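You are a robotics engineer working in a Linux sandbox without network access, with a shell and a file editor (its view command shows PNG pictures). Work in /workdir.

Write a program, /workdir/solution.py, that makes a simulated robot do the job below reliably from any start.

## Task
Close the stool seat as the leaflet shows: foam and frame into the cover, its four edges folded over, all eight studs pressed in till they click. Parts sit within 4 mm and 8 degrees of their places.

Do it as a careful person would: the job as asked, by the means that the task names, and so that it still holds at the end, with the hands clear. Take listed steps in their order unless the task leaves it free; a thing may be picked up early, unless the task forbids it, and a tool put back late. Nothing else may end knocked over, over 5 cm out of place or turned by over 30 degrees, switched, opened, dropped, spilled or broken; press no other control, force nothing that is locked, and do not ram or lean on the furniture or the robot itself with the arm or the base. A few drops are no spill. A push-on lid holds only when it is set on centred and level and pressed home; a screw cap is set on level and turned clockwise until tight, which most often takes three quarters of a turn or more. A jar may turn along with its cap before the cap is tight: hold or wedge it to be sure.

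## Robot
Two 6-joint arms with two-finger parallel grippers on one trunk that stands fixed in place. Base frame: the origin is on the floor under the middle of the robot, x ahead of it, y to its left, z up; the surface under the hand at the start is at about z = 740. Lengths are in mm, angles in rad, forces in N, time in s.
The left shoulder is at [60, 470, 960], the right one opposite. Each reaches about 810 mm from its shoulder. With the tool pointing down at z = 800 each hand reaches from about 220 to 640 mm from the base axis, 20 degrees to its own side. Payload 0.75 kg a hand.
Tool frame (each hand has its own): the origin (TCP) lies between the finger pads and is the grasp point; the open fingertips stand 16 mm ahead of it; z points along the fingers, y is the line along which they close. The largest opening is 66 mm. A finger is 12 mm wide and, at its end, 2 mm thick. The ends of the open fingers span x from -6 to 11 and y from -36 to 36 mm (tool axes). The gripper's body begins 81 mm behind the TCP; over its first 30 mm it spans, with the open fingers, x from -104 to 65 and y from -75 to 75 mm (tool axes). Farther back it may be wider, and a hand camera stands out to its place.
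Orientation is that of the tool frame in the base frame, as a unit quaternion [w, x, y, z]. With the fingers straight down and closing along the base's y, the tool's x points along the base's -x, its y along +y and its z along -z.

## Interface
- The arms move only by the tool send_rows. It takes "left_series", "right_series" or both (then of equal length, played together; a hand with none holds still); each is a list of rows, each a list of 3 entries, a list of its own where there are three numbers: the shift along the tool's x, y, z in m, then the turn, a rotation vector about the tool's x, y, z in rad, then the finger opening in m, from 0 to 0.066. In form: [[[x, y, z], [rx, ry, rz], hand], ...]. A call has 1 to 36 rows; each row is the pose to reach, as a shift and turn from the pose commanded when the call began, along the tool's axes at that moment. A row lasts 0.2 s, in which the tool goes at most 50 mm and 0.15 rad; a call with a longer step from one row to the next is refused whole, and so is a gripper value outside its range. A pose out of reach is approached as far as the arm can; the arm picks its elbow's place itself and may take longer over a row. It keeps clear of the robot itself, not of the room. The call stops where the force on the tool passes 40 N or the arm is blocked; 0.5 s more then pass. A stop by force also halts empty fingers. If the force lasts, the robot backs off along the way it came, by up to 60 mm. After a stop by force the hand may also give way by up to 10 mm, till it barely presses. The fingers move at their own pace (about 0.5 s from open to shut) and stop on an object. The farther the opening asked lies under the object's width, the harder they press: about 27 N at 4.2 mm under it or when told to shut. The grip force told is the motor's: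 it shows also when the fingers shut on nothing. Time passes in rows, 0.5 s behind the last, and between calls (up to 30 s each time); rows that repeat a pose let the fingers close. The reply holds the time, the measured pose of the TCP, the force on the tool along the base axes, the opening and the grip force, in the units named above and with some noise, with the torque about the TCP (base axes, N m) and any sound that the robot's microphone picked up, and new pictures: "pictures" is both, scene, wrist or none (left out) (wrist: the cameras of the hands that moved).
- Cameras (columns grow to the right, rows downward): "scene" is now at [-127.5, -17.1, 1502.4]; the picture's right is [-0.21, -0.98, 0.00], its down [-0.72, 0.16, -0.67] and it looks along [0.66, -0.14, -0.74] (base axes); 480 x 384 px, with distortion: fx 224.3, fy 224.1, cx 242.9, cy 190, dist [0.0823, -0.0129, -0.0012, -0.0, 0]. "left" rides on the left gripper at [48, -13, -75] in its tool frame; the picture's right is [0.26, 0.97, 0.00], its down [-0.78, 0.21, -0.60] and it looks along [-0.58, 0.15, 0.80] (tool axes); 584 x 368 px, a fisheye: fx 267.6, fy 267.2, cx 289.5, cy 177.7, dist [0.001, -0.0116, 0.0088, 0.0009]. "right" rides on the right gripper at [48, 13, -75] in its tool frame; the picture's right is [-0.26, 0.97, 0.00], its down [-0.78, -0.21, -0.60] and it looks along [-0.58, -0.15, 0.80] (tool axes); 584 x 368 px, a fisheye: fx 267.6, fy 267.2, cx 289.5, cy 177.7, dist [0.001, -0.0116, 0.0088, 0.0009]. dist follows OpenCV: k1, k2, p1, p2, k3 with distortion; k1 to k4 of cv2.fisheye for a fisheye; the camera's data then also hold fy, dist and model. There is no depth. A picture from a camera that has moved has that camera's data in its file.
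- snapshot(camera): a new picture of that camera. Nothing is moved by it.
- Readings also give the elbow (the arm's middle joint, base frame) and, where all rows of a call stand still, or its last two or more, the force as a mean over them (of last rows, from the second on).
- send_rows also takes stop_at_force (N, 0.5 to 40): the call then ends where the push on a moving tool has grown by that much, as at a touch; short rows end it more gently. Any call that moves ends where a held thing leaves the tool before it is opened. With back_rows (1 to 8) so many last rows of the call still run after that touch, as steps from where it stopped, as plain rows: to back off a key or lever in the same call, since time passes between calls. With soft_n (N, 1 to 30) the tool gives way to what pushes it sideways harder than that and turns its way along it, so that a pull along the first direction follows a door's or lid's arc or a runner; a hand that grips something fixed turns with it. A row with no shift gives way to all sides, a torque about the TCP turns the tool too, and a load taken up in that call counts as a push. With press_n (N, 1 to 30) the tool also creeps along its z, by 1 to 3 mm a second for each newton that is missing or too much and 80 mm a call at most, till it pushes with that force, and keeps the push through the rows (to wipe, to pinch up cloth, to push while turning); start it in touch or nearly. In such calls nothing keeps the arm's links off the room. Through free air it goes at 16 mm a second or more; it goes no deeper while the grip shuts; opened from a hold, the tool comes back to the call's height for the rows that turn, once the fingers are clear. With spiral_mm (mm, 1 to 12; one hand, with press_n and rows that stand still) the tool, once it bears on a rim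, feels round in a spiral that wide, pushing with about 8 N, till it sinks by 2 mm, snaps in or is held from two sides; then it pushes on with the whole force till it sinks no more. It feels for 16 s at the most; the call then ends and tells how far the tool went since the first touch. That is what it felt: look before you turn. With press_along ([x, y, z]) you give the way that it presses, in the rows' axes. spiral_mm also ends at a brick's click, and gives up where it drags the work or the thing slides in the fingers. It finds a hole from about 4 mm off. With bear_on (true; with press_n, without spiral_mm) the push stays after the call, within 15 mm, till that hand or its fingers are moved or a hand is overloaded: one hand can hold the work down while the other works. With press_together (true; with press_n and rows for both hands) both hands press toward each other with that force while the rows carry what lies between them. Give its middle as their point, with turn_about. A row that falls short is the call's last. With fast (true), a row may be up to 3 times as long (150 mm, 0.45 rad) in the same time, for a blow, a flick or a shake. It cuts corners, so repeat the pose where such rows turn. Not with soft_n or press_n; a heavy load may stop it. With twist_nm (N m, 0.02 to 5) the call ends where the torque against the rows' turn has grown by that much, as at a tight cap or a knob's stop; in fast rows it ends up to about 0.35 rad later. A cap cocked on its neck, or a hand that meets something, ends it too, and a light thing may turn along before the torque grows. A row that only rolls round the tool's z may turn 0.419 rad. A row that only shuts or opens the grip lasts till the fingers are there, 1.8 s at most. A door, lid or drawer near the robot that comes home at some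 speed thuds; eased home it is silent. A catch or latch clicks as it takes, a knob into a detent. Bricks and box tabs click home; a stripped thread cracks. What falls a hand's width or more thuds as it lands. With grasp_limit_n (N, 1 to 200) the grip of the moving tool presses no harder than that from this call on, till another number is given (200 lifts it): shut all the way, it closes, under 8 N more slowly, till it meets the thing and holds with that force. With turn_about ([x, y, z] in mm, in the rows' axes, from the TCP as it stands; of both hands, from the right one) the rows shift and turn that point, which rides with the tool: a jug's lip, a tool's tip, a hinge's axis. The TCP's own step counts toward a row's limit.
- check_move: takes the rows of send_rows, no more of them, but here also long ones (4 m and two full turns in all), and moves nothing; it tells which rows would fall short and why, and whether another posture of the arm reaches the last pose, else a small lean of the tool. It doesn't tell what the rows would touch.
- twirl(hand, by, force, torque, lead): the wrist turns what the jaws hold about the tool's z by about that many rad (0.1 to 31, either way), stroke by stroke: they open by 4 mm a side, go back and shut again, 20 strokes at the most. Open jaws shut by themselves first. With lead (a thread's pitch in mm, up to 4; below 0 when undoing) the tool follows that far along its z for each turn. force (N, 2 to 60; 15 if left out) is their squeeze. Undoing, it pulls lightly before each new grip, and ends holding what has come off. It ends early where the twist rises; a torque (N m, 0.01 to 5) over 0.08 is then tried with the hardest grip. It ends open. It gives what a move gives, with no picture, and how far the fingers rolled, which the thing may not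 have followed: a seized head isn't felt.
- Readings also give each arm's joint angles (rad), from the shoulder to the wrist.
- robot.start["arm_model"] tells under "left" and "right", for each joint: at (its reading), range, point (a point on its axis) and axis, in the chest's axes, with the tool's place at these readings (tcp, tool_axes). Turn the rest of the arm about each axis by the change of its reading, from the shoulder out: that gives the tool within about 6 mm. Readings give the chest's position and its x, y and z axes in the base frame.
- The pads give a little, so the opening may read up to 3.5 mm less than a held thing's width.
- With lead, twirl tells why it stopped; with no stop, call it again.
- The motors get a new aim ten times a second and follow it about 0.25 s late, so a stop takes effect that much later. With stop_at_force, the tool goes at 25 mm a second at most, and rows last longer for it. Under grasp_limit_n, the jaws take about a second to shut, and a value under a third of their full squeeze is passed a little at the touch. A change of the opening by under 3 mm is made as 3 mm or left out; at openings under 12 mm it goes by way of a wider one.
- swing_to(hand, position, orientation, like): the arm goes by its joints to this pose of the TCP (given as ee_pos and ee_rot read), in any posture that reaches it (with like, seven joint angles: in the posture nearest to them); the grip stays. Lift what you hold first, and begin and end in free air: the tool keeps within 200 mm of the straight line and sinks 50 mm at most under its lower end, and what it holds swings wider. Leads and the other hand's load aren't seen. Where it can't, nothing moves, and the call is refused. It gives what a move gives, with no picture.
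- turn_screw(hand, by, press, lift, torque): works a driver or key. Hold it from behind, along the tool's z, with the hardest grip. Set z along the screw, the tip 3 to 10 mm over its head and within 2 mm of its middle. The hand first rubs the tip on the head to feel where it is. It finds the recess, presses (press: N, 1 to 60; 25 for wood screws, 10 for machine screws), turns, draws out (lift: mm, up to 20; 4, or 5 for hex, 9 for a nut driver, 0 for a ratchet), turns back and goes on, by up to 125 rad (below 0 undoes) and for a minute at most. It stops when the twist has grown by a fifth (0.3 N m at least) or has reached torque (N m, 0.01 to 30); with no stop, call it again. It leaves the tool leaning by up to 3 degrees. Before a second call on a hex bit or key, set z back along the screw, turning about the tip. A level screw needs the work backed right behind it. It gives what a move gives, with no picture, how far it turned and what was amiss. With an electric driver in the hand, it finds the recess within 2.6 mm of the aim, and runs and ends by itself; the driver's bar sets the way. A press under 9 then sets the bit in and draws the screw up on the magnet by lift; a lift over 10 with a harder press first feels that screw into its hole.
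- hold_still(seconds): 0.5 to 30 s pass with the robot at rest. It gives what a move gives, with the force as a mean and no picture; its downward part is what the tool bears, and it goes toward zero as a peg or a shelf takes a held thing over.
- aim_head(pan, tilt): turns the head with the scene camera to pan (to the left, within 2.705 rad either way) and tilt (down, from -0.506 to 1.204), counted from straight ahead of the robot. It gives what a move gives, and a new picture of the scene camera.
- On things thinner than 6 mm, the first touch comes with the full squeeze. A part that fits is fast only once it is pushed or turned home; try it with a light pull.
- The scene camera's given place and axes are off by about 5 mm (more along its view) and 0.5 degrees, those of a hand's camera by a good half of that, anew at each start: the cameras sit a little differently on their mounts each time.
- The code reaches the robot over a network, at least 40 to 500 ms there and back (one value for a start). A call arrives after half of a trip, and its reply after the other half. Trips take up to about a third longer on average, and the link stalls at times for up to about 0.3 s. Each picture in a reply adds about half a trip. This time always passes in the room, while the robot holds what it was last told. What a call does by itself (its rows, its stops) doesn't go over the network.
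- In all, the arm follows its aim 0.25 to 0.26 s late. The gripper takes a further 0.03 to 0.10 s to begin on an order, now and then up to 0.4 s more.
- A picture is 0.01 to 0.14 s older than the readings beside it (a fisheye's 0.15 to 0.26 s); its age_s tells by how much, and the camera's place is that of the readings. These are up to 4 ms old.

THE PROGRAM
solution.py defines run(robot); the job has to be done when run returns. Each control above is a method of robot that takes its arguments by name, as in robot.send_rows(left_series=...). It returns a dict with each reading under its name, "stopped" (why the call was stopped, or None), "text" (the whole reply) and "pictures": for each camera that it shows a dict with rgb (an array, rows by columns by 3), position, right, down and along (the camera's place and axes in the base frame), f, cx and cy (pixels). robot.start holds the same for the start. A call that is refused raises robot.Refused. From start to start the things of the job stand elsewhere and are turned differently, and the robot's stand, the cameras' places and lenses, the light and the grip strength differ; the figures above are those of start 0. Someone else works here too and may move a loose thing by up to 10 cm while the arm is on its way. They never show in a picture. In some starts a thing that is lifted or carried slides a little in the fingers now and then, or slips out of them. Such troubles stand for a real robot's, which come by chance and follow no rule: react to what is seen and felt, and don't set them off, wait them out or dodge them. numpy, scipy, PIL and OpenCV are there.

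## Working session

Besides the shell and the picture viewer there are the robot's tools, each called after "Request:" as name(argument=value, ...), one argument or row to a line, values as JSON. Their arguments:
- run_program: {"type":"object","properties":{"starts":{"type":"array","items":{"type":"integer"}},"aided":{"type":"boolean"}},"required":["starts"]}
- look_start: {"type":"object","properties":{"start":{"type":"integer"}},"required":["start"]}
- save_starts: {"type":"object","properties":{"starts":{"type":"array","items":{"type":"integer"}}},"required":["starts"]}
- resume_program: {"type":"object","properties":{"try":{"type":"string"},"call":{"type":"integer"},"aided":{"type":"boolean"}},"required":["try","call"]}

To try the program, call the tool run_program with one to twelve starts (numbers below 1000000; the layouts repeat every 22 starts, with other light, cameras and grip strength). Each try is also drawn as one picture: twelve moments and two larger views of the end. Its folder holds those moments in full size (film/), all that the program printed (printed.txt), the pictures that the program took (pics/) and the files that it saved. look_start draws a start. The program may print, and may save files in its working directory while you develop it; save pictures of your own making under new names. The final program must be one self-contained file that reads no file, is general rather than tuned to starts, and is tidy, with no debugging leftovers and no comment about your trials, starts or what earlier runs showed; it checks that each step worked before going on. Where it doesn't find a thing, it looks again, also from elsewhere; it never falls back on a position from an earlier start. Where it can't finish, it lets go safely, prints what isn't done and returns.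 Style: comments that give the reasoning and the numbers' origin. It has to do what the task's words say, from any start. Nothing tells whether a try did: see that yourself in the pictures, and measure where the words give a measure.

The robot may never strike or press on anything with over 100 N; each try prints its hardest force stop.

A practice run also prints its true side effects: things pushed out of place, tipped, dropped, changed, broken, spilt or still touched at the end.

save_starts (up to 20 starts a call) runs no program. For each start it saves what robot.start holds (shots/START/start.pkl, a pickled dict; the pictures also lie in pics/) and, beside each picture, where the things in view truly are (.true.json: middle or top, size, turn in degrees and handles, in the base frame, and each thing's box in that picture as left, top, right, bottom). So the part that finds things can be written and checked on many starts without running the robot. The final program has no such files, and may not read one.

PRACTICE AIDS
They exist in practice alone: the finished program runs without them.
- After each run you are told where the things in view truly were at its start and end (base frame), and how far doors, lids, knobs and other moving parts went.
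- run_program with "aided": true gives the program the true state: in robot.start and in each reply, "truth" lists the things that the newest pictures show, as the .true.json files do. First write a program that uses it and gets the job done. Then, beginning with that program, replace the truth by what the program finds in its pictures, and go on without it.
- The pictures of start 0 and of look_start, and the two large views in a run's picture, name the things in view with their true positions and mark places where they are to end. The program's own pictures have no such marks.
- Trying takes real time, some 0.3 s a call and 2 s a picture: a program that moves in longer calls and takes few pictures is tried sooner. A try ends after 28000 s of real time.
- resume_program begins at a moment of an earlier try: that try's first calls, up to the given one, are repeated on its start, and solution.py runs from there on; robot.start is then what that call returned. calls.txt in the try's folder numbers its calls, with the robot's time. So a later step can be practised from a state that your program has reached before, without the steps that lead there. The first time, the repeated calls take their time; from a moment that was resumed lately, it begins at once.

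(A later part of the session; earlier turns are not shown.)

```bash
cd /workdir && ls && ls src dev && diff solution.py dev/solution_082.py && echo same && cat src/60_cell.py
```

```text
dev
pics
runs
shots
solution.py
src
start0
view
dev:
__pycache__
build.py
e.py
ed.py
ev.py
ev2.py
exp.py
exp_drop.py
exp_fetch.py
exp_full.py
held.pkl
lay.py
lib.py
mk.py
mk2.py
mk3.py
ms.py
pl.py
runner.py
sheet.py
solution_062.py
solution_069.py
solution_074.py
solution_082.py
stub.py
studs.pkl
studs2.pkl
t1.py
t10.py
t11.py
t12.py
t13.py
t14.py
t15.py
t2.py
t3.py
t4.py
t5.py
t6.py
t7.py
t8.py
t9.py
t_blk.py
t_conf.py
t_conf2.py
t_far.py
t_far2.py
t_fetch.py
t_heave.py
t_low.py
t_off.py
t_seat.py
t_sw.py
t_sw2.py
tr.sh
var.py

src:
10_geometry.py
20_edges.py
25_shapes.py
27_studs.py
30_map.py
40_room.py
50_arm.py
60_cell.py
70_parts.py
80_setting.py
90_job.py
same
# ---------------------------------------------------------------- the workplace

VIEW = unit(np.array([-0.33, 0.0, 0.94]))       # the middle of the view past the open fingers
# Where the things can be: the middle and the reach of the field, and the turns (degrees).
BETWEEN = level(420, 0, 0), (190, 640), range(0, 180, 5)        # the base plate and the leaflet
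FIELDS = {"cover": BETWEEN, "foam": BETWEEN, "frame": BETWEEN,
          "leaflet": (level(690, 0, 0), (190, 320), range(-25, 25, 5)),
          "block left": (level(600, 300, 0), (180, 220), range(0, 180, 6)),
          "block right": (level(600, -380, 0), (180, 220), range(0, 180, 6))}
PARTS = ("cover", "foam", "frame")
BLOCKS = ("block left", "block right")


def grey_for(pic, name):
    return pic.rgb @ np.float32(COLOURS.get(kind(name), (1, 0, 0)))


def convincing(pic, fit, share, count):
    """Whether that share of an outline's points in view lie on edges, and that many.

    Where the picture is burnt out no edge can show, as between the cover and a part on it."""
    burnt = sample(cv2.erode(pic.rgb[..., 0], np.ones((5, 5))), pic.pixels(fit.points)) > 240
    return fit.count > share * (fit.good | fit.seen & ~burnt).sum() and fit.count > count


def unmistaken(name, fit):
    """Foam and frame are of one size, so most of a hole or a side of the window has to show too."""
    return fit and (name not in SEATS or fit.good[fit.part == INSIDE].sum() > 20)


class Stud:
    """A loose stud, or a dark spot that may be one."""

    def __init__(self, pose, sure, pin=0):
        self.pose, self.sure = pose, sure
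        self.pin = pin          # how many edge points of its pin have been seen from near

    @property
    def aboard(self):
        """Whether it lies on the seat."""
        return self.pose.p[2] > TABLE + RIM - 2

    def among(self, studs):
        """Those that are the same as this one: two heads are at least 17 mm apart."""
        return [stud for stud in studs if np.linalg.norm(stud.pose.p - self.pose.p) < 15]


class Cell:
    """The robot and what it knows of the things around it."""

    def __init__(self, robot):
        self.robot = robot
        self.map = Map(robot.start)
        self.arms = {hand: Arm(robot, hand, self.map) for hand in SIDE}
        self.things = {}                # each thing's pose, as last seen
        self.homes = {}                 # where each block that has been used belongs
        self.handled = set()            # the parts that have been lifted, and so may have fallen
        self.inside = []                # the parts that are in the cover
        self.frame_seat = Pose(p=SEATS["frame"] * UP)       # the frame's pose in the cover's axes
        self.folded = set()             # the cover's edges that are
        self.studs = []                 # those that are loose
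        self.sought = []                # the places at which a hand has gone for one in vain
        self.tried = []                 # the tool poses with which it was to be taken
        self.filled = set()             # the holes that have a stud
        self.clicked = set()            # and those whose stud has snapped in
        self.settings = [0] * 8         # how often a stud has been brought to each hole
        self.foldings = [0] * 4         # how often each edge has been led over
        self.wall = -612.0              # its y; the nearest it can be, until it is seen
        self.random = np.random.default_rng(0)

    def other(self, arm):
        return self.arms["left" if arm.hand == "right" else "right"]

    # ------------------------------------------------------------ what is in the way

    def holder(self, name):
        return next((arm for arm in self.arms.values() if arm.holds == name), None)

    def pose(self, name):
        arm = self.holder(name)
        return arm.pose * arm.held if arm else self.things[name]

    def socket(self, k):
        """The pose of a stud that is in hole k."""
        return self.things["cover"] * Pose(p=HOLES[k] + SUNK * UP)

    def boxes(self, name):
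        """A thing as boxes; the cover is its bottom, its four sides and the edges that are still open."""
        pose = self.pose(name)
        if name == "leaflet":       # the board, and the stand behind it
            return [box(pose * Pose(rot_y(30 * DEG)), (-3, -211, 0), (8, 211, 303)),
                    box(pose, (100, -211, 0), (200, 211, 170))]
        if name != "cover":
            x, y, z = SIZES[kind(name)]
            return [box(pose, (-x, -y, 0), (x, y, z))]
        framed = "frame" in self.inside
        found = [box(pose, (-HINGE[0], -HINGE[1], 0), (*HINGE, SEATS["frame"] + 2 if self.inside else 4))]
        for k in range(4):
            side, out, half = pose * quarter(k), HINGE[k % 2], HINGE[1 - k % 2]
            top = SEAT_TOP if k in self.folded else FRAME_TOP if framed else RIM
            found.append(box(side, (WINDOW[k % 2] if framed else out - 3, -half, 0), (out, half, top)))
            if k not in self.folded:
                found.append(box(side * Pose(rot_y(OPEN), (out, 0, RIM)), (-42, 6 - half, 12), (0, half - 6, 18)))
        return found

    def obstacles(self, arm=None, without=()):
        """All that an arm has to keep clear of, the other arm included."""
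        boxes = [box(FLOOR, (-500, -2000, 0), (2000, self.wall, 1500))]
        boxes += [TABLE_TOP] * ("table" not in without) + TRUNK * ("trunk" not in without)
        boxes += [b for name in self.things if name not in without and not (arm and arm.holds == name)
                  for b in self.boxes(name)]
        balls = [arm_balls(a.hand, a.q, a.balls(loaded=False)) for a in self.arms.values()
                 if a is not arm and a not in without]
        if "studs" not in without:
            balls += [moved_balls(STUD_BALLS, stud.pose) for stud in self.studs if stud not in without]
            balls += [np.r_[self.socket(k).p, 10.5] for k in self.filled]
        return Obstacles(boxes, balls)

    def floor(self, points, margin=0):
        """The height of what a stud would rest on at these places, with the blocks grown by a margin."""
        z = np.full(len(points), TABLE)
        for name, pose in self.things.items():
            apart = np.abs((~pose)(points)[:, :2])
            if kind(name) == "block":
                z[(apart - margin < SIZES["block"][:2]).all(1)] += SIZES["block"][2]
            elif name == "cover":
                z[(apart < HINGE).all(1)] = TABLE + SEAT_TOP
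                z[(apart < WINDOW).all(1)] = TABLE + SEATS["frame"] + 2
        return z

    # ------------------------------------------------------------ going places

    def cost(self, arm, tools, balls, obstacles, margin=8.0, finger_margin=None):
        """How awkward and tight some tool poses are for an arm; infinite where one won't do."""
        path = []
        for tool in tools:
            path.append(inverse(arm.hand, tool))
            if not within_range(path[-1]):
                return np.inf
        spare = np.inf
        for q in path:
            gaps = obstacles.gaps(arm_balls(arm.hand, q, balls)) - margin
            gaps[:20] += 0 if finger_margin is None else margin - finger_margin
            spare = min(spare, gaps.min())
            if spare < 0:
                return np.inf
        return max(map(awkward, path)) + 2 / (1 + spare)

    def travel(self, arm, tool, without=()):
        """Goes to a pose by the shortest of some routes that keep clear."""
        obstacles, balls = self.obstacles(arm, without), arm.balls()

        def clearance(q):
            return obstacles.gaps(arm_balls(arm.hand, q, balls)).min()

        def clear(a, b):
            """20 mm are kept for lag and corner cutting, less only near a tight end."""
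            for q in np.linspace(a, b, int(np.abs((b - a) * JOINT_REACH).sum() / 18) + 2)[::-1]:
                away = [np.abs((q - end) * JOINT_REACH).sum() for end in (start, goal)]
                if clearance(q) < min(20, *(c - 1 + 0.1 * d for c, d in zip(at_ends, away))):
                    return False
            return True

        start, goal = arm.q, arm.joints(tool)
        at_ends = clearance(start), clearance(goal)
        for route in self.routes(arm.hand, start, goal):
            if all(clear(a, b) for a, b in zip(route, route[1:])):
                return arm.follow([q for a, b in zip(route, route[1:]) for q in np.linspace(a, b, 9)[1:]], 32)
        raise Trouble("no clear way for the %s arm" % arm.hand)

    def routes(self, hand, start, goal):
        """The direct way, ways with the ends lifted or drawn back, then ways round at random."""
        def off(q, up, back):
            tool = forward(hand, q)
            return inverse(hand, tool + (up * UP - back * heading(bearing(tool.p - shoulder(hand)))))

        yield [start, goal]
        shifts = [(0, 0), (50, 0), (60, 60), (130, 30), (130, 130), (220, 100)]
        pairs = sorted(itertools.product(shifts, shifts), key=np.sum)[1:]
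        lifted = [[start, off(start, *a), off(goal, *b), goal] for a, b in pairs]
        lifted = [route for route in lifted if all(q is not None for q in route)]
        yield from lifted
        for _ in range(300 if lifted else 0):
            route = lifted[self.random.integers(len(lifted))]
            via = (route[1] + route[2]) / 2 + self.random.normal([0, -0.3, 0, 0, 0, 0], 0.35)
            if within_range(via):
                yield route[:2] + [via] + route[2:]

    def park(self, *arms):
        """In front of its shoulder and high, an arm hides little from the head's camera."""
        for arm in arms or self.arms.values():
            tool = Pose(tool_axes(0), [330, -440 * SIDE[arm.hand], 1010])
            if arm.pose.apart(tool, 100) > 50:
                self.travel(arm, tool)

    def make_way(self, arm, tool):
        """Parks the other arm if it is near the middle, or near where this one is going."""
        other = self.other(arm)
        if other.pose.p[1] * SIDE[other.hand] > -150 or np.linalg.norm(other.pose.p - tool.p) < 450:
            self.park(other)

    def views(self, arm, target, distances, count, leans=(-30, 40), margin=30):
        """Random tool poses, in reach and in the clear, from which the camera looks at a point."""
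        obstacles, balls, seat = self.obstacles(arm), arm.balls(), self.map.seat(arm.hand)
        for _ in range(count):
            turn, lean, tip, distance = self.random.uniform(*zip((-100, 100), leans, (-25, 25), distances))
            R = tool_axes(bearing(target - shoulder(arm.hand)) + turn * DEG, lean * DEG) @ rot(tip * DEG * OUT)
            tool = pinned(R, seat.p + distance * VIEW, target)
            if self.cost(arm, [tool], balls, obstacles, margin) < np.inf:
                yield tool

    def in_view(self, arm, tool, points, obstacles):
        """Which points the hand's camera would show clear of the fingers and of obstacles."""
        camera = tool * self.map.seat(arm.hand)
        X = unit((~camera)(points))
        # The picture spans 60 degrees aside and 35 upward; the fingers begin 8 above its middle.
        shown = (X[:, 2] > 0.6) & (X[:, 1] > -0.55) & ((X[:, 1] < -0.14) | (np.abs(X[:, 0] + 0.05) < 0.22))
        shown[shown] = ~obstacles.hide(camera.p, points[shown])
        return shown

    # ------------------------------------------------------------ seeing the parts

    def outline(self, name, frame_seat=None):
        holder = self.holder(name)
        if name == "foam" and holder:   # all of it shrinks with the 28 mm bridge that the fingers squeeze
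            return Outline(squashed(FOAM.points, None, 1 - (holder.width - 1) / 28), *FOAM.vectors[1:], FOAM.part)
        if name != "cover":
            return OUTLINES[kind(name)]
        parts = [edge_outline(k, k in self.folded) for k in range(4)]
        if "frame" in self.inside:      # its holes lie under the edges, so only its window counts
            parts.append(joined([rectangle(WINDOW, 20, -1, 8)], INSIDE).moved(frame_seat or self.frame_seat))
        whole = joined(parts)
        return whole.only((cdist(whole.points, HOLES[sorted(self.filled)] + SEAT_TOP * UP) > 12).all(1))

    def fit(self, pic, name, around, span, turns, degrees=0.7):
        """Searches a picture for a thing around a pose. Gives the best fit, if that is good."""
        outline, grey = self.outline(name), grey_for(pic, name)
        hiding = self.obstacles(self.arms.get(pic.name), (name, "table", "studs"))
        if pic.fisheye:
            cell, tries, reaches, mm, tilt = 4.0, 3, (12, 8, 5, 3, 2, 2), 6 * degrees, degrees
        else:       # from the head, height and tilt cannot be told
            cell, tries, reaches, mm, tilt = 6.0, 6, (4, 3, 2, 2), [6, 6, 0.3], 0.03
        best = None
        for guess in [around] + search(pic, grey, outline, around, span, np.array(turns) * DEG, cell, tries):
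            shown = outline.only(~hiding.hide(pic.camera.p, guess(outline.points + UP)))
            if len(shown.points) < 20:
                continue
            fit = Fit(pic, grey, shown, guess, reaches, mm, [tilt, tilt, 2])
            if best is None or fit.count - fit.surprise > best.count - best.surprise:
                best = fit
            if pic.fisheye and fit.share > 0.85:
                break
        enough = (0.2 if pic.fisheye else 0.3) * len(outline.points)
        return best if best and convincing(pic, best, 0.6, enough) else None

    def enter(self, name, fit):
        """Takes a thing's pose from a fit. The parts look the same when turned half round."""
        half_turn = name == "cover" and fit.pose.yaw < 0
        self.things[name] = fit.pose * quarter(2 * half_turn)

    def aloft(self, name):
        """Whether a part has fallen onto something."""
        return name in self.handled and (self.things[name].tilt > 3 * DEG or self.things[name].p[2] > TABLE + 10)

    def resting(self, name):
        """A thing's last pose; if it lies on the table, made level again."""
        pose = self.things[name]
        return pose if self.aloft(name) else level(*pose.p[:2], pose.yaw)

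    def sight(self, pic, name, span=16):
        """Updates a thing from a picture, if it is within span of where it was."""
        turn = min(span // 15 * 3, 15)
        fit = self.fit(pic, name, self.resting(name), (span, span), range(-turn, turn + 1, 3))
< truncated lines 354-358 >
...ef overview(self):
        return self.map.correct(Picture("scene", self.robot.snapshot(camera="scene")["pictures"]["scene"]))

    def locate(self, *names):
        """Finds things anew: from the head, else with the arms out of its way, else from a hand."""
        pic = self.overview()
        for name in names:
            fit = self.fit(pic, name, *FIELDS[name])
            if not unmistaken(name, fit):
                self.park()
                pic = self.overview()
                fit = self.fit(pic, name, *FIELDS[name])
            if unmistaken(name, fit):
                self.enter(name, fit)
            else:
                self.seek(name)
        return pic

    def seek(self, name):
        """Looks along a thing's field from high above, with the hands that are free."""
        field, span, turns = FIELDS[name]
        likely = self.things.get(name, field).p[1] / (2 if name in self.handled else 1)     # on its way to the middle
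        for y in sorted(np.arange(-480, 481, 120), key=lambda y: abs(y - likely)):
            arm, around = self.arms["left" if y > 0 else "right"], field + [0, y - field.p[1], 0]
            arm = self.other(arm) if arm.holds else arm
            self.park(self.other(arm))
            points, hiding = around(grid(*[range(-180, 181, 60)] * 2, [70])), self.obstacles(arm)
            tool = max(self.views(arm, around.p, (380, 480), 300, (-20, 20), 80), default=None,
                       key=lambda tool: self.in_view(arm, tool, points, hiding).sum())
            if tool is None:
                continue
            arm.grip(66)
            self.travel(arm, tool)
            pic = arm.look()
            if name in SEATS:
                fit = self.fit_fallen(pic, name, around, (span[0], 110))
            else:
                fit = self.fit(pic, name, around, (span[0], 110), turns, degrees=3)
            if unmistaken(name, fit):
                self.enter(name, fit)
                return pic
        raise Trouble("the %s is not to be seen" % name)

    def fit_fallen(self, pic, name, around, span):
        """Searches for a part that may lie aslant, and as high as on the cover's open edges."""
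        outline, grey, fits = self.outline(name), grey_for(pic, name), []
        for height in 0, 30, 60:
            for guess in search(pic, grey, outline, around + height * UP, span, np.arange(0, 180, 5) * DEG, 5.0, 3):
                for x, y in np.vstack([[0, 0], 15 * DEG * RING[::3]]):
                    fits.append(Fit(pic, grey, outline, guess * Pose(rot([x, y, 0])),
                                    (16, 12, 9, 6, 4, 3, 2, 2), 25, [12, 12, 4]))
        fit = max(fits, key=lambda fit: fit.count)
        return fit if convincing(pic, fit, 0.78, 0.35 * len(outline.points)) else None

    def confirm(self, arm, name, within=12.0):
        """Looks at a thing from where the hand is, else from the head.

        A plan that was made for another place is given up."""
        before = self.things[name]
        fit = self.sight(arm.look(), name) or self.sight(self.overview(), name)
        if not fit or self.things[name].apart(before, 150) > within:
            raise Trouble("the %s is not where it was" % name)

    def see_room(self, pic):
        """Finds the blocks, and the wall on the right, where the table's purple ends."""
        for name in BLOCKS:
            fit = self.fit(pic, name, *FIELDS[name])
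            if fit and fit.share > 0.85:
                self.enter(name, fit)
        ys = np.arange(-580, -800, -4.0)
        points = grid(np.arange(250, 850, 10.0), ys, [TABLE])
        tint = sample(np.log((pic.rgb[..., 2] + 5) / (pic.rgb[..., 1] + 5)), pic.project(points))
        fall = -gaussian_filter1d(tint.reshape(-1, len(ys)), 1.5, order=1)
        # The wall shows along the whole table; an arm or a part covers under half of that.
        self.wall = ys[np.median(fall, 0).argmax()] + 6

    # ------------------------------------------------------------ seeing the studs

    def plain(self, pic, points, reach):
        """Whether a stud's head at each point would show whole in a hand picture, and within reach."""
        uv, rim = pic.project(points)[:, None], 11 * pic.scale(points)[:, None, None] * RING
        shown = sample(pic.free, uv + rim, cv2.INTER_NEAREST).all(1) & (pic.f[0] < reach * pic.scale(points))
        shown[shown] = ~self.obstacles(self.arms[pic.name], ("studs",)).hide(pic.camera.p, points[shown])
        return shown

    def table_grid(self, step):
        """The table is 1200 mm long from the wall, and begins at x = 215."""
        return grid(np.arange(215, 850, step), self.wall + np.arange(10, 1200, step), [0.0])

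    def fit_seated(self, pic, k, raised=0.0, within=7):
        """The fit of the stud in hole k, if there is one. A stud that stands on the frame is 11 mm higher."""
        socket = self.socket(k) + raised * UP
        fit = fit_stud(pic, socket, [3, 3, 1.5], [2, 2, 0.01], 6, pin=False)
        off = (~socket)(fit.pose.p)
        return fit if fit.score > 16 and np.linalg.norm(off[:2]) < within and off[2] < 5.5 else None

    def failures(self, stud):
        return sum(np.linalg.norm(place - stud.pose.p) < 15 for place in self.sought)

    def note_studs(self, pic, reach=340):
        """Replaces what is known of the studs and their blocks by what a hand picture shows."""
        for name in self.things:
            if kind(name) == "block" and pic.shows(self.things[name](BLOCK.points)).mean() > 0.3:
                self.sight(pic, name)
        points = self.table_grid(2.0)
        points = points[np.linalg.norm(points[:, :2] - pic.camera.p[:2], axis=1) < reach]
        low, high = (self.floor(points, margin) for margin in (0, 20))
        points = np.vstack([points + np.outer(low + 15, UP), (points + np.outer(high + 15, UP))[high > low]])
        sockets = self.things["cover"](HOLES + SUNK * UP)
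        found = []
        for spot, share in itertools.islice(dark_spots(pic, points[pic.shows(points)]), 25):
            if not self.plain(pic, spot[None], reach)[0]:
                continue
            aside = off_ray(sockets, pic.camera.p, spot)
            k, at_hole = int(aside.argmin()), len(self.folded) == 4 and bool(aside.min() < 18)
            seated = at_hole and self.fit_seated(pic, k)
            if seated:
                self.filled.add(k)
            if at_hole and k in self.filled and not (seated and off_ray(seated.pose.p, pic.camera.p, spot) > 11):
                continue
            floor = TABLE + SEAT_TOP if at_hole else spot[2] - 15
            rests = RESTS + LEANING * at_hole + ON_BLOCK * bool(floor == TABLE + SIZES["block"][2])
            fit, pin = make_out_stud(pic, spot, floor, rests), 0
            for old in self.studs:      # what was seen of its pin before holds, if it fits as well
                if old.pin and np.linalg.norm(old.pose.p - fit.pose.p) < 18:
                    again = max((fit_stud(pic, guess, 4, [3, 3, 0.01], near=BLUR)
                                 for guess in (old.pose, along_ray(pic, old.pose, fit.pose.p))), key=lambda f: f.score)
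                    if again.score > fit.score - 3:
                        fit, pin = again, old.pin
            if fit.score > (12 if pin else 22):
                pin = max(pin, (fit.good & (fit.part == 1)).sum() * (pic.scale(spot) > 1))
                found.append((fit.score, Stud(fit.pose, True, pin)))
            elif share > 0.7 and not at_hole:
                found.append((0, Stud(Pose(p=spot), False)))
        new = []
        for _, stud in sorted(found, key=lambda pair: -pair[0]):
            if all(off_ray(other.pose.p, pic.camera.p, stud.pose.p) > 11 for other in new):
                new.append(stud)
        self.studs = new + [old for old in self.studs
                            if not old.among(new) and not self.plain(pic, old.pose.p[None], reach)[0]]
        return new

    def promise(self, cells):
        """How much a look at each cell of the table promises, by the head's picture.

        There a stud is a dot of 5 px, at least a third darker than the table. What
        the arms and the things hide is uncertain."""
        self.park()
        pic = self.locate("cover")
        points = cells[:, None] + grid(range(-12, 13, 4), range(-12, 13, 4), [4])
        uv, rim = pic.project(points), 21 * pic.scale(points)[..., None, None] * RING
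        light = np.log(cv2.GaussianBlur(pic.vivid, (0, 0), 0.7) + 3)
        dot = (np.sort(sample(light, uv[..., None, :] + rim))[..., 2] - sample(light, uv)).max(1) > 0.25
        hiding = self.obstacles(without=("studs", "table"))
        hidden = np.mean([hiding.hide(pic.camera.p, cells + [x, y, 0]) for x, y in 30 * RING[::2]], axis=0)
        dot &= cells[:, 1] < self.wall + 1165       # the dark gap at the table's end is none
        weights = np.where(hidden > 0, 1, 0.05) + np.where(hidden > 0.5, 4, 30) * dot
        weights *= hiding.gaps(np.c_[cells, np.zeros(len(cells))]) > 0
        known = [stud.pose.p for stud in self.studs if stud.sure] + [self.socket(k).p for k in self.filled]
        if known:
            weights[cdist(cells, known).min(1) < 30] = 0.05
        return weights

    def sweep(self, wanted, views):
        """Looks over the table, each time where most is to be expected, until enough studs are known."""
        points = self.table_grid(26.0)
        points[:, 2] = self.floor(points) + 12
        reach = cdist(points, [shoulder(hand) for hand in SIDE]).min(1)
        weights = self.promise(points) * np.where(points[:, 0] > 400, 1, 0.2) * np.where(reach < 850, 1, 0.05)
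        for place in self.sought[-3:]:
            weights += np.linalg.norm((points - place)[:, :2], axis=1) < 90
        for _ in range(views):
            if sum(stud.sure for stud in self.studs) >= min(wanted, len(HOLES) - len(self.filled)):
                return
            options = []
            for arm in (a for a in self.arms.values() if not a.holds):
                hiding = self.obstacles(arm, ("studs",))
                for target in points[self.random.choice(len(points), 40, p=weights / weights.sum())]:
                    for tool in self.views(arm, target, (200, 270), 6, (-5, 40)):
                        near = np.linalg.norm(points - tool(self.map.seat(arm.hand).p), axis=1) < 290
                        options.append((self.in_view(arm, tool, points, hiding) & near, arm, tool))
            if options:
                shown, arm, tool = max(options, key=lambda option: weights[option[0]].sum())
                arm.grip(66)
                self.make_way(arm, tool)
                self.travel(arm, tool)
                pic = arm.look()
                self.note_studs(pic)
                weights[shown] *= 0.3
                weights[self.plain(pic, points, 300)] *= 0.02

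    # ------------------------------------------------------------ the first look round

    def survey(self):
        """Finds the things from the head, calibrates each arm by them, and looks for the studs."""
        self.robot.aim_head(pan=0.0, tilt=0.85)
        for arm in self.arms.values():
            arm.grip(66)
            self.park(arm)
            arm.resync()
        self.see_room(self.locate(*PARTS, "leaflet"))
        anchors = self.anchor({})
        for arm in self.arms.values():
            for _ in range(3):      # a part that is moved meanwhile spoils the round
                before, count = anchors, len(self.map.sightings)
                self.calibrate(arm, {name: key for name, (key, _) in anchors.items()})
                anchors = self.anchor(anchors, count)
                if all(anchors[name] is before[name] for name in PARTS):
                    break
        self.see_room(self.locate(*PARTS, "leaflet"))
        self.sweep(len(HOLES), 8)

    def anchor(self, anchors, count=None):
        """Gives each part's key in the map, and some of its pixels in the head's picture.

        A part that has moved gets a new key, and the sightings after the first count are dropped."""
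        anchors, pic = dict(anchors), self.locate(*PARTS)
        for name in PARTS:
            fit = self.fit(pic, name, self.resting(name), (6, 6), [0])
            if fit is None:
                raise Trouble("the %s does not show well from the head" % name)
            corners = pic.pixels(fit.relative(100 * np.c_[RING, np.zeros(12)]))
            if name not in anchors or cdist(corners, anchors[name][1]).min(1).max() > 1:
                if count is not None:
                    self.map.forget_since(count)
                anchors[name], count = ((name, len(self.map.values)), corners), None
                self.map.note(pic, fit, anchors[name][0])
        return anchors

    def see_fingers(self, pic):
        """The fingertips in the picture tell how the camera sits on the hand."""
        tool = pic.camera * ~self.map.seat(pic.name)
        fits = [Fit(pic, pic.rgb[..., 0], finger_outline(pic.gap), tool * Pose(p=shift), (14, 10, 6, 4, 2, 2),
                    3, 0.3, free=np.ones_like(pic.free))
                for shift in np.vstack([np.zeros(3), 3.5 * np.eye(3), -3.5 * np.eye(3)])]
        best = max(fits, key=lambda fit: fit.count)
        if best.count > 0.9 * len(best.seen):
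            self.map.note(pic, best)
        return best.count > 0.9 * len(best.seen)

    def calibrate(self, arm, keys, count=8):
        """Looks at the two nearest parts from postures that differ as much as may be."""
        near = sorted(PARTS, key=lambda name: np.linalg.norm(self.things[name].p - shoulder(arm.hand)))[:2]
        # The arm may as yet be 40 mm from where it is read.
        choices = [[arm.joints(tool) for tool in self.views(arm, self.things[name](40 * UP), (220, 330), 300,
                                                             (-30, 25), 60)] for name in near]
        picked = [arm.q]
        for k in range(count):
            picked.append(max(choices[k % 2] or choices[0], key=lambda q: np.linalg.norm(
                (picked - q) * [2, 2, 1.5, 1, 1.3, 0.7], axis=1).min()))
        del picked[0]
        fingers = 0
        for k in range(count):
            self.travel(arm, forward(arm.hand, picked.pop(np.abs(picked - arm.q).max(1).argmin())))
            pic = arm.look()
            fingers += fingers < 2 and self.see_fingers(pic)
            for name in near:
                arm.mask(pic, 5 if fingers else 20)
                if pic.shows(self.things[name](self.outline(name).points)).mean() > 0.45:
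                    span, turn = (60, 12) if k < 3 else (24, 6)
                    around = level(*self.map.values[keys[name]])
                    fit = self.fit(pic, name, around, (span, span), range(-turn, turn + 1, 3), 3)
                    if fit and fit.count > 0.3 * len(fit.seen):
                        self.map.note(pic, fit, keys[name])
                        self.things[name] = level(*self.map.values[keys[name]])
        self.park(arm)
```

```bash
cd /workdir && cat src/80_setting.py
```

```text
# ---------------------------------------------------------------- the studs

STUD_GAP = 36                   # 8 mm to spare on either side of a head
LEANS = range(-35, 56, 5)       # beyond these, the gripper's body or its camera meets the table
# Held at these leans a stud goes in with the camera seeing both its pin and the eyelet.
SETTING_LEANS = 15 * DEG, 58 * DEG
RAISED = 5.0                    # how much higher a stud stands while the frame is held up beside it
# Where the pin is tried (along the view, aside): its cone finds the hole from 1.8 mm off, and
# the picture tells distance worst. Glare makes the dark stud look smaller, so 1 mm too far off.
MISSES = ((1, 0), (-0.8, 0), (2.8, 0), (-2.6, 0), (1, 1.8), (1, -1.8))


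def setting_lean(held):
    """The lean at which the tool has the stud it holds upright."""
    return np.arctan2(-held.R[0, 2], -held.R[2, 2])


def settable(held):
    return abs(held.R[1, 2]) < 0.2 and SETTING_LEANS[0] - 0.01 < setting_lean(held) < SETTING_LEANS[1]


def stand_off(tool):
    """From where a hand looks at a stud before it goes for it."""
    return tool.back(40) + 25 * UP


def far_off(stud):
    """Beyond 725 mm an arm has but a few degrees' choice of how to hold its hand."""
    return min(np.linalg.norm(stud.p - shoulder(hand)) for hand in SIDE) > 725


def stud_grips(stud):
    """Costs and tool poses for taking a stud, cheapest first.

    It is taken by the sides of its head. One that lies awkwardly can also be taken
    askew, or end to end (28 mm), but only to be laid down again. For a far one the
    choice is finer, and the fingers may stop 4 mm short, or 13 mm short on its pin."""
    axis, grips = stud.R[:, 2], []
    lying = abs(axis[2]) < 0.9
    skews = [0, 15, -15, 30, -30] + [90, 78, -78] * bool(abs(axis[2]) < 0.2) if lying else range(0, 180, 10)
    choices = skews, (0, np.pi), LEANS, (1.2, 3.5), (0,)
    if far_off(stud):
        choices = range(-90, 90, 6), (0, np.pi), range(30, 58, 2), (1.2, 3.5), (0, 4, 13)
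    for skew, way, lean, up, short in itertools.product(*choices):
        azimuth = bearing(axis) * lying + way + skew * DEG
        if short < 13:
            middle = stud.p - 7 * axis * (lying and abs(skew) > 45) - short * heading(azimuth)
        elif axis @ heading(azimuth) > 0.75:
            middle = stud.p - short * axis
        else:
            continue
        tool = pinned(tool_axes(azimuth, lean * DEG), PINCH, middle + up * UP)
        held = ~tool * stud
        if settable(held):
            cost = ((setting_lean(held) / DEG - 30) / 20) ** 2
        elif lying:     # half askew it turns in the closing fingers
            cost = 8 + abs(lean - 25) / 60 + min(abs(skew), 35) / 5 + 3 * (35 < abs(skew) < 75)
        else:           # it has to be laid down and taken anew, so its head should come off the table
            cost = 8 + abs(lean - 25) / 60 + max(abs(setting_lean(held)) / DEG - 130, 0) / 4
        grips.append((cost + up / 4 + min(short, 5), tool))
    return sorted(grips, key=lambda grip: grip[0])


class Studder(Upholsterer):
    """Sets the studs into their holes and presses them home."""

    # ------------------------------------------------------------ taking a stud

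    def view_cost(self, arm, tool, stud, obstacles):
        """How badly the hand's camera would show a stud: partly hidden, or merging with another."""
        eye = tool(self.map.seat(arm.hand).p)
        points = stud.pose.p + 12 * np.c_[RING, np.zeros(12)]
        merging = any(off_ray(other.pose.p, eye, stud.pose.p) < 21 for other in self.studs if other is not stud)
        return 8 * obstacles.hide(eye, points).mean() + 3 * merging

    def plan_stud(self, stud):
        """The best cost, arm and tool pose for taking a stud. Grips that have failed count as worse."""
        choice = np.inf, None, None
        for arm in self.arms.values():
            if np.linalg.norm(stud.pose.p - shoulder(arm.hand)) > 830:
                continue
            around, balls = self.obstacles(arm, (stud, self.other(arm))), hand_balls(arm.hand, STUD_GAP)
            for cost, tool in stud_grips(stud.pose):
                if cost >= choice[0]:
                    break
                cost += self.cost(arm, [tool, tool.back(25), stand_off(tool)], balls, around, 8, 0)
                if cost < choice[0]:
                    cost += self.view_cost(arm, stand_off(tool), stud, around)
                    cost += 2 * sum(max(1 - tool.apart(old, 40) / 45, 0) for old in self.tried)
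                if cost < choice[0]:
                    choice = cost, arm, tool
        return choice

    def make_room(self, stud):
        """Draws the seat off a stud that lies too close to it for any grip."""
        cover = self.things["cover"]
        for y in (0, 60, -60, 130, -130, 200, -200):
            self.things["cover"] = goal = level(PLATE + HINGE[1] + 30, y, 90 * DEG)
            arm = self.plan_stud(stud)[1]
            self.things["cover"] = cover
            if arm and np.linalg.norm(self.room_toward(goal.p)) > 15:
                return self.draw_cover(goal.p)

    def rake(self, stud):
        """Pushes a stud out of a tight place. The shut fingers wedge in behind it, 6 mm over the floor."""
        arm, spot = self.nearest(stud), np.r_[stud.pose.p[:2], self.floor(stud.pose.p[None])[0] + 6]
        around, balls = self.obstacles(arm, (stud, self.other(arm))), hand_balls(arm.hand, 0)
        ring = np.vstack([np.c_[radius * RING, np.zeros((12, 2))] for radius in (15, 25, 35)])
        taken = ring[around.gaps(ring + np.r_[spot, 0]) < 0, :3]
        away, options = bearing(unit(shoulder(arm.hand) - spot) - unit(taken).sum(0)), []
        for turn, azimuth, lean, tip, behind in self.random.uniform([-1, -np.pi, -0.5, -0.5, 4],
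                                                                    [1, np.pi, 0.7, 0.5, 16], (3000, 5)):
            way = heading(away + turn)
            tool = pinned(tool_axes(azimuth, lean) @ rot(tip * OUT), TIP, spot - behind * way)
            tools = [tool + 50 * UP, tool, tool + (behind + 20) * way]
            options.append((self.cost(arm, tools, balls, around, 6, 0) + 2 * turn**2 - behind / 2, tools))
        (above, behind, ahead), = best(options, "a stud is cornered")
        self.make_way(arm, above)
        arm.grip(0)
        self.travel(arm, above)
        arm.reach(above.toward(behind, 0.55), 6)
        arm.go(behind, ahead, pace=3, free=False)
        arm.go(ahead + 50 * UP, pace=8, free=False)
        stud.pose += ahead.p - behind.p
        stud.sure, stud.pin = False, 0

    def plan_fetch(self, arm, stud):
        """A block, a grip near its end, and the tool's poses as the other end comes down on a stud and drags it."""
        spot, options = np.r_[stud.pose.p[:2], TABLE + 3], []
        outward, length = (spot - shoulder(arm.hand))[:2], SIZES["block"][0]
        drag = np.linalg.norm(outward) - 650        # from there it can be taken in any pose
        for name, k, lean, end in itertools.product(self.things.keys() & BLOCKS, (0, 2), range(30, 56, 5), (45, 65)):
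            grip = pinned(tool_axes(0, lean * DEG), TIP, [-end, 0, 7])
            tool, around = self.things[name] * quarter(k) * grip, self.obstacles(arm, (name, self.other(arm)))
            cost = self.cost(arm, [tool, tool.back(70), tool + 100 * UP], hand_balls(arm.hand, 66), around, 8, 2)
            if cost == np.inf:
                continue
            around = self.obstacles(arm, (name, stud, "table", self.other(arm)))
            balls = np.vstack([hand_balls(arm.hand, 40), moved_balls(slab_balls(SIZES["block"]), ~grip)])
            for turn, tilt, beyond in itertools.product(range(-30, 31, 10), (10, 15, 20), (45, 35, 25, 15)):
                way = heading(bearing(outward) + turn * DEG)
                down = pinned(rot_z(bearing(way)) @ rot_y(tilt * DEG), length * OUT, spot + beyond * way) * grip
                tools = [down + 45 * UP, down, down + -drag * way]
                options.append((cost + self.cost(arm, tools, balls, around, 4) + abs(turn) / 15 + end / 20
                                - tilt / 5 - beyond / 8, name, quarter(k) * grip, tools))
        return best(options, "a stud is out of reach")

    def fetch(self, stud):
        """Draws a far stud nearer with one of the blocks, which adds 130 mm to the arm's reach."""
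        arm = self.nearest(stud)
        name, grip, (above, down, drawn) = self.plan_fetch(arm, stud)
        tool = self.pick(arm, name, grip)
        self.homes.setdefault(name, self.resting(name))
        arm.go(tool + 100 * UP, pace=10, free=False)
        self.travel(arm, above)
        arm.settle(above, 2)
        arm.go(down, drawn, pace=3, free=False)
        stud.pose += drawn.p - down.p
        stud.sure, stud.pin = False, 0
        arm.go(drawn + 60 * UP, pace=8, free=False)
        self.set_aside(arm)

    def nearest(self, stud):
        return self.arms["left" if stud.pose.p[1] > 0 else "right"]

    def choose_stud(self):
        """The plain ones come first, which clears the way to the others; those that have failed last."""
        self.studs = [stud for stud in self.studs if stud.sure or self.failures(stud) < 2]
        if not self.studs:
            self.sweep(1, 14)
        if not self.studs:
            raise Trouble("no loose stud is to be seen")
        return min(self.studs, key=lambda stud: (self.failures(stud), not stud.sure,
                                                 np.floor(self.plan_stud(stud)[0] / 3), stud.pose.p[0]))

    def see_stud(self, arm, stud, within):
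        """Takes a stud's pose from a new picture. It may have been moved, or have been a shadow."""
        pic = arm.look()
        if stud.aboard:
            self.sight(pic, "cover")
        seen = [s for s in self.note_studs(pic, 240) if s.sure]
        again = min(seen, key=lambda s: np.linalg.norm(s.pose.p - stud.pose.p), default=None)
        if again is None or np.linalg.norm(again.pose.p - stud.pose.p) > within:
            self.studs = [s for s in self.studs if s is not stud]
            raise Trouble("a stud is not where it was")
        return again

    def study(self, stud):
        """Looks at a stud from near, from one side after another, until its pin has shown."""
        arm, sides = self.nearest(stud), []
        for _ in range(3):
            hiding, seat, options = self.obstacles(arm, (stud,)), self.map.seat(arm.hand), []
            for tool in self.views(arm, stud.pose.p, (150, 200), 500, (10, 50), 20):
                side = unit(tool(seat.p) - stud.pose.p)
                options.append((abs(side[2] - 0.7) + max([side @ s for s in sides], default=0)
                                + self.view_cost(arm, tool, stud, hiding) / 2, tool, side))
            tool, side = best(options, "no place to look at a stud from")
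            sides.append(side)
            arm.grip(66)
            self.travel(arm, tool)
            stud = self.see_stud(arm, stud, 20)
            if stud.pin >= 8 or stud.pose.tilt > 170 * DEG and len(sides) > 1:
                break
        return stud

    def take_stud(self):
        """Takes a stud by its head, which is 20 mm across, seeing it anew at each stage of the approach."""
        stud = self.choose_stud()
        self.sought.append(stud.pose.p)
        known = stud.pin >= 8 or stud.sure and stud.pose.tilt < 30 * DEG
        if not known or self.failures(stud) > 1 or self.plan_stud(stud)[0] == np.inf:
            stud = self.study(stud)
        for _ in range(2):
            if self.plan_stud(stud)[0] == np.inf and not stud.aboard:
                self.make_room(stud)
            cost, arm, tool = self.plan_stud(stud)
            if cost == np.inf or self.failures(stud) > 5:
                (self.fetch if far_off(stud.pose) else self.rake)(stud)
                raise Trouble("no grip took a stud where it lay")
            self.tried.append(tool)
            self.make_way(arm, tool)
            arm.grip(STUD_GAP)
            self.travel(arm, stand_off(tool))
            before, stud = stud.pose, self.see_stud(arm, stud, 20)
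            if stud.pose.R[:, 2] @ before.R[:, 2] > np.cos(12 * DEG):
                break
        # Seen from the hand that is to take it, its neighbours are known to a millimetre too.
        shift = stud.pose.p - before.p
        balls, around = hand_balls(arm.hand, STUD_GAP), self.obstacles(arm, (stud,))
        if self.cost(arm, [tool + shift], balls, around, 5, -1.5) == np.inf:
            raise Trouble("a stud is harder to get at than it seemed")
        arm.reach((tool + shift).back(25), 8, within=3)
        stud = self.see_stud(arm, stud, 6)
        tool += stud.pose.p - before.p
        arm.go(tool.back(8), pace=4)
        arm.settle(tool, 1, PINCH)
        least, most = (16, 21.5) if settable(~tool * stud.pose) else (3 if far_off(stud.pose) else 16, 30)
        if not least < arm.grip(0) < most:
            raise Trouble("the fingers missed a stud's head")
        self.studs.remove(stud)
        self.tried.pop()
        self.sought.pop()
        arm.carry("stud", stud.pose)
        arm.go(tool + 25 * UP, tool.back(30) + 60 * UP, pace=10)
        return arm

    def see_held(self, arm):
        """Finds the stud in the fingers, which let it turn and slide but not move across them.

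        Against the dark base plate it hardly shows; then what was seen before holds.
        Gives the picture, with the stud masked, and whether it showed."""
        pic = arm.look(2)
        tool, lean, fits = arm.pose, setting_lean(arm.held), []
        for turn in 0, 15, -15, 30, -30:
            # The stud's own axes are laid so that its y is the line along which the fingers close.
            guess = Pose(rot_y(np.pi + lean + turn * DEG), arm.held.p * [1, 0, 1])
            fits.append(fit_stud(pic, tool * guess, [2, 1.5, 2], [2, 8, 0.01], 3))
            if fits[-1].share > 0.9 and fits[-1].count > 20:
                break
        fit = max(fits, key=lambda fit: fit.score)
        if fit.share > 0.78 and fit.score > 14:
            # Its distance scatters by 1 mm, so that is averaged unless it has slid.
            before = tool(arm.held.p)
            share = 0.5 * (off_ray(before, pic.camera.p, fit.pose.p) < 0.8)
            arm.held = ~tool * (fit.pose + share * (before - fit.pose.p))
        arm.mask(pic, 4)
        for shape in STUD_HEAD, STUD_PIN:
            uv = np.round(pic.project((tool * arm.held)(shape))).astype(np.int32)
            cv2.fillConvexPoly(pic.free, cv2.convexHull(uv), 0)
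            cv2.polylines(pic.free, [cv2.convexHull(uv)], True, 0, 5)
        return pic, fit.score > 10

    def lay_down(self, arm):
        """Lays a stud on free table, with its head towards the arm, from where it can be taken well."""
        options = []
        around = [self.obstacles(arm, (self.other(arm), *skip)) for skip in ((), ("table",))]
        balls, lean_held = hand_balls(arm.hand, STUD_GAP), setting_lean(arm.held) / DEG
        # The lean that leaves it most nearly on its side.
        lean = min(LEANS, key=lambda lean: abs(abs(wrap(lean_held - lean, 360)) - 85) + abs(lean) / 10)
        for place in grid(range(320, 521, 40), -SIDE[arm.hand] * np.arange(220, 390, 40), [TABLE + 12.5]):
            room = around[1].gaps(np.r_[place, 0][None])[0]
            for azimuth in np.arange(12) * 30 * DEG if room > 40 else ():
                tool = pinned(tool_axes(azimuth, lean * DEG), arm.held.p, place)
                axis = (tool * arm.held).R[:, 2]
                again = pinned(tool_axes(bearing(axis), LEANS[0] * DEG), PINCH, place - UP)
                options.append((self.cost(arm, [tool, tool + 70 * UP, again, stand_off(again)], balls, around[0], 8, 0)
                                + 40 / room, tool))
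        tool, = best(options, "no place to lay a stud down")
        self.travel(arm, tool + 50 * UP)
        arm.reach(tool + 12 * UP, 8)
        arm.go(tool, pace=3, free=False)
        stud = Stud(arm.pose * arm.held, False)
        self.studs.append(stud)
        arm.grip(STUD_GAP)
        arm.go(tool.back(25) + 10 * UP, tool.back(50) + 40 * UP, pace=8)
        return stud

    # ------------------------------------------------------------ setting it

    def plan_setting(self, arm):
        """A free hole, and the tool's azimuth there.

        First come those on the arm's own side, and of them those by the base plate, which leaves
        least choice. A hole that has given trouble is left for later, and then tried from another side."""
        obstacles, balls, options = self.obstacles(arm, (self.other(arm),)), hand_balls(arm.hand, STUD_GAP), []
        for k, turn in itertools.product(set(range(8)) - self.filled, range(-90, 91, 10)):
            place = self.eyelet(k).p - self.depth(arm) * UP
            azimuth = bearing(place - shoulder(arm.hand)) + turn * DEG
            tool = pinned(self.upright(arm, azimuth), arm.held(PIN_TIP), place)
            options.append((self.cost(arm, [tool, tool + 60 * UP], balls, obstacles, 8, -1)
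                            + abs(turn) / 100 + place[1] * SIDE[arm.hand] / 30 + place[0] / 60
                            + self.settings[k] * self.random.uniform(2, 4), k, azimuth))
        return best(options, "no free hole is within the %s arm's reach" % arm.hand)

    def depth(self, arm):
        """How far the pin can go in before the fingertips or the head come down on the cover."""
        fingers = moved_balls(hand_balls(arm.hand, STUD_GAP)[:20], ~arm.held)
        return min((fingers[:, 2] - fingers[:, 3]).min() - PIN_TIP[2] - 0.5, 13.5)

    def upright(self, arm, azimuth):
        """The tool's axes with which the stud it holds is upright."""
        R = tool_axes(azimuth, setting_lean(arm.held))
        return rot(np.cross(R @ arm.held.R[:, 2], UP)) @ R

    def see_eyelet(self, arm, k):
        """Where the pin has to go: the frame's hole, as far as the eyelet over it allows."""
        pic, _ = self.see_held(arm)
        fit = self.fit_eyelet(pic, k)
        if not fit:
            self.note_studs(pic, 200)       # one may be in it, or lie on it
            if self.settings[k] > 1:
                self.park(arm)
                self.smooth(self.other(arm), next(j for j in range(4) if k in EDGE_HOLES[j]))
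            raise Trouble("an eyelet does not show")
        offset = self.things["cover"].R @ ((self.frame_seat(HOLES[k]) - HOLES[k]) * [1, 1, 0])
        return fit.pose.p + offset * min(1, 2 / (np.linalg.norm(offset) + 1e-9))

    def lower(self, arm, hole):
        """Creeps the pin's tip down a line through a hole. Tells whether it went in.

        A pin that meets the frame, 4 mm under the eyelet, pushes that into the foam, at about
        1.2 N a millimetre. That shows by steps that come out short, and by the force's rise;
        friction alone accounts for up to 4 mm and 3 N."""
        tip, short, forces = arm.held(PIN_TIP), 0.0, []
        self.dbg = []
        for height in np.r_[6, 4, 2.5, 1, -0.5, -2, np.linspace(-3.5, -self.depth(arm), 6)]:
            now = arm.pose(tip)
            place = np.r_[now[:2] + 0.8 * (hole - now)[:2], np.clip(hole[2] + height, now[2] - 3, now[2] - 0.5)]
            arm.creep(tip, place)
            short += (arm.pose(tip) - place)[2] * (height < -4)
            forces.append(arm.force[2])
            self.dbg.append(np.r_[arm.pose(tip) - hole, short, arm.force[2]])
            if short + 0.7 * (forces[-1] - np.median(forces[:7])) > 7:
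                return False
        return np.linalg.norm((arm.pose(tip) - hole)[:2]) < 3

    def set_stud(self):
        """Brings a stud to a free hole and lets it go in there, or lays it down for a better grip."""
        if len(self.filled) == len(HOLES):      # the one that was missed has shown up in its hole
            return
        for arm in filter(None, map(self.holder, BLOCKS)):
            self.set_aside(arm)
        arm = self.holder("stud") or self.take_stud()
        arm.attempts += 1
        if abs(arm.held.R[1, 2]) < 0.2 and not self.see_held(arm)[1] and settable(arm.held) and arm.attempts < 4:
            raise Trouble("the stud does not show in the fingers")
        if not settable(arm.held) or arm.attempts > 3:
            return self.study(self.lay_down(arm))
        try:
            k, azimuth = self.plan_setting(arm)
        except Trouble:
            self.draw_cover(NEAR)
            k, azimuth = self.plan_setting(arm)
        self.settings[k] += 1

        def over(height):
            """The tool's pose with the pin's tip that high over the eyelet."""
            return pinned(self.upright(arm, azimuth), arm.held(PIN_TIP), eyelet + height * UP)

        eyelet = self.eyelet(k).p
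        self.make_way(arm, over(35))
        # From no flatter than this, the bright seat is behind the stud.
        steep = pinned(tool_axes(azimuth, min(setting_lean(arm.held), 32 * DEG)), arm.held(PIN_TIP), eyelet + 35 * UP)
        self.travel(arm, steep if within_range(inverse(arm.hand, steep)) else over(35))
        eyelet = self.see_eyelet(arm, k)
        arm.go(over(30))
        for miss in MISSES:
            arm.go(over(14), pace=6)
            arm.reach(over(8), 4, within=2.5, point=arm.held(PIN_TIP))
            eyelet = self.see_eyelet(arm, k)
            if self.lower(arm, eyelet + rot_z(azimuth) @ [*miss, 0]):
                break
            arm.go(arm.pose + 18 * UP, pace=4, free=False)
        else:
            raise Trouble("a stud does not go into its hole")
        arm.grip(STUD_GAP)
        self.filled.add(k)
        arm.go(arm.pose.back(12) + 4 * UP, arm.pose.back(25) + 20 * UP, pace=6, free=False)
        self.see_seated(arm, k)

    def see_seated(self, arm, k, raised=0.0):
        """Checks that hole k has its stud, and gives that one's pose. If not, it is to be looked for there."""
        pic = arm.look()
        fit = self.fit_seated(pic, k, raised, 11)       # a press can have shifted the seat
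        if not fit:
            self.filled.discard(k)
            self.note_studs(pic)
            missing = Stud(self.socket(k), False)
            if k not in self.filled and not missing.among(self.studs):
                self.studs.append(missing)
            raise Trouble("a stud is not in its hole")
        return fit.pose

    # ------------------------------------------------------------ pressing

    def plan_press(self, k):
        """The arm that presses stud k with its axes, and how the other one holds the frame meanwhile.

        The foam gives under a press before the stud does. Held beside the stud, the
        frame stays up; once the long rails are fast, the cover holds it."""
        cover, top = self.things["cover"], self.socket(k)(7 * UP)
        presser = self.arms["left" if top[1] > cover.p[1] else "right"]
        holder, sx, sy = self.other(presser), *np.sign(HOLES[k][:2])
        obstacles, balls = self.obstacles(presser, ("studs", holder)), hand_balls(presser.hand, 0)
        if k < 4:
            ways = [tool_axes(cover.yaw + (sx > 0) * np.pi + turn * DEG, lean * DEG)
                    for lean in (35, 42, 49) for turn in (0, 15, -15, 30, -30)]
        else:
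            ways = [tool_axes(bearing(top - shoulder(presser.hand)), lean * DEG) for lean in range(0, 41, 10)]
        R, = best([(self.cost(presser, [pinned(R, TIP, top + z * UP) for z in (-3, 35)], balls, obstacles, 5, 0)
                    + 0.2 * i, R) for i, R in enumerate(ways)], "a stud is out of reach")
        if k >= 4:
            return presser, R, None
        obstacles, balls = self.obstacles(holder, ("cover", "studs", presser)), hand_balls(holder.hand, 66)
        hooks = [pinned(tool_axes((sx < 0) * np.pi, lean * DEG) @ rot_z(np.pi), TIP, [55 * sx, 99 * sy, 55])
                 for lean in (30, 36, 42)]
        hook, = best([(self.cost(holder, [cover * hook + z * UP for z in (-5, 45)], balls, obstacles, 5)
                       + 0.5 * i, hook) for i, hook in enumerate(hooks)], "the frame's rail is out of reach")
        return presser, R, hook

    def clamp(self, arm, hook, k):
        """Shuts the fingers on the frame's rail beside stud k, from the window and from outside.

        The edge cannot bend below level, so the frame is raised a little against it."""
        arm.grip(66)
        self.travel(arm, self.things["cover"] * hook + 45 * UP)
        self.things["cover"] += (self.see_seated(arm, k).p - self.socket(k).p) * [1, 1, 0]
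        tool = self.things["cover"] * hook
        arm.reach(tool + 22 * UP, 6, within=2)
        arm.go(tool, pace=4)
        if not 46 < arm.grip(0) < 58:
            raise Trouble("the fingers missed the frame's rail")
        arm.heave(2.5)

    def snaps(self):
        return sum(arm.snaps for arm in self.arms.values())

    def fastened(self):
        return self.snaps() - sum(arm.pops for arm in self.arms.values())

    def press_stud(self, k):
        """Presses stud k until it is heard to snap, or harder than that takes."""
        presser, R, hook = self.plan_press(k)
        holder = self.other(presser)
        if hook:
            self.park(presser)
            self.clamp(holder, hook, k)
        else:
            self.make_way(presser, self.socket(k))
        presser.grip(0)
        self.travel(presser, pinned(R, TIP, self.socket(k)(42 * UP)))
        stud = self.see_seated(presser, k, RAISED if hook else 0)
        if hook and stud.p[2] < self.socket(k).p[2] + RAISED:       # the frame has only tipped in the fingers
            holder.heave(2)
            stud = self.see_seated(presser, k, RAISED + 2)
        self.things["cover"] += (stud.p - self.socket(k).p) * [1, 1, 0]
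        tool, before = pinned(R, TIP, stud(7 * UP)), self.snaps()
        presser.go(tool + 20 * UP, tool + 9 * UP, pace=6)
        presser.settle(tool + 5 * UP)
        presser.go(tool + -3 * UP, pace=4, free=False)
        for _ in range(8):      # they snap at 14 to 19 N
            if self.snaps() > before or presser.force[2] > 24:
                break
            presser.push(-4 * UP)
        if hook and self.snaps() == before:     # with the head down on the level edge, the frame has to come up
            holder.heave(2)
        if self.snaps() > before:
            self.clicked.add(k)
        presser.go(tool + 22 * UP, tool.back(30) + 40 * UP, pace=8, free=False)
        if hook:
            self.park(presser)
            holder.grip(66)
            holder.go(holder.pose + 45 * UP, pace=8, free=False)
```

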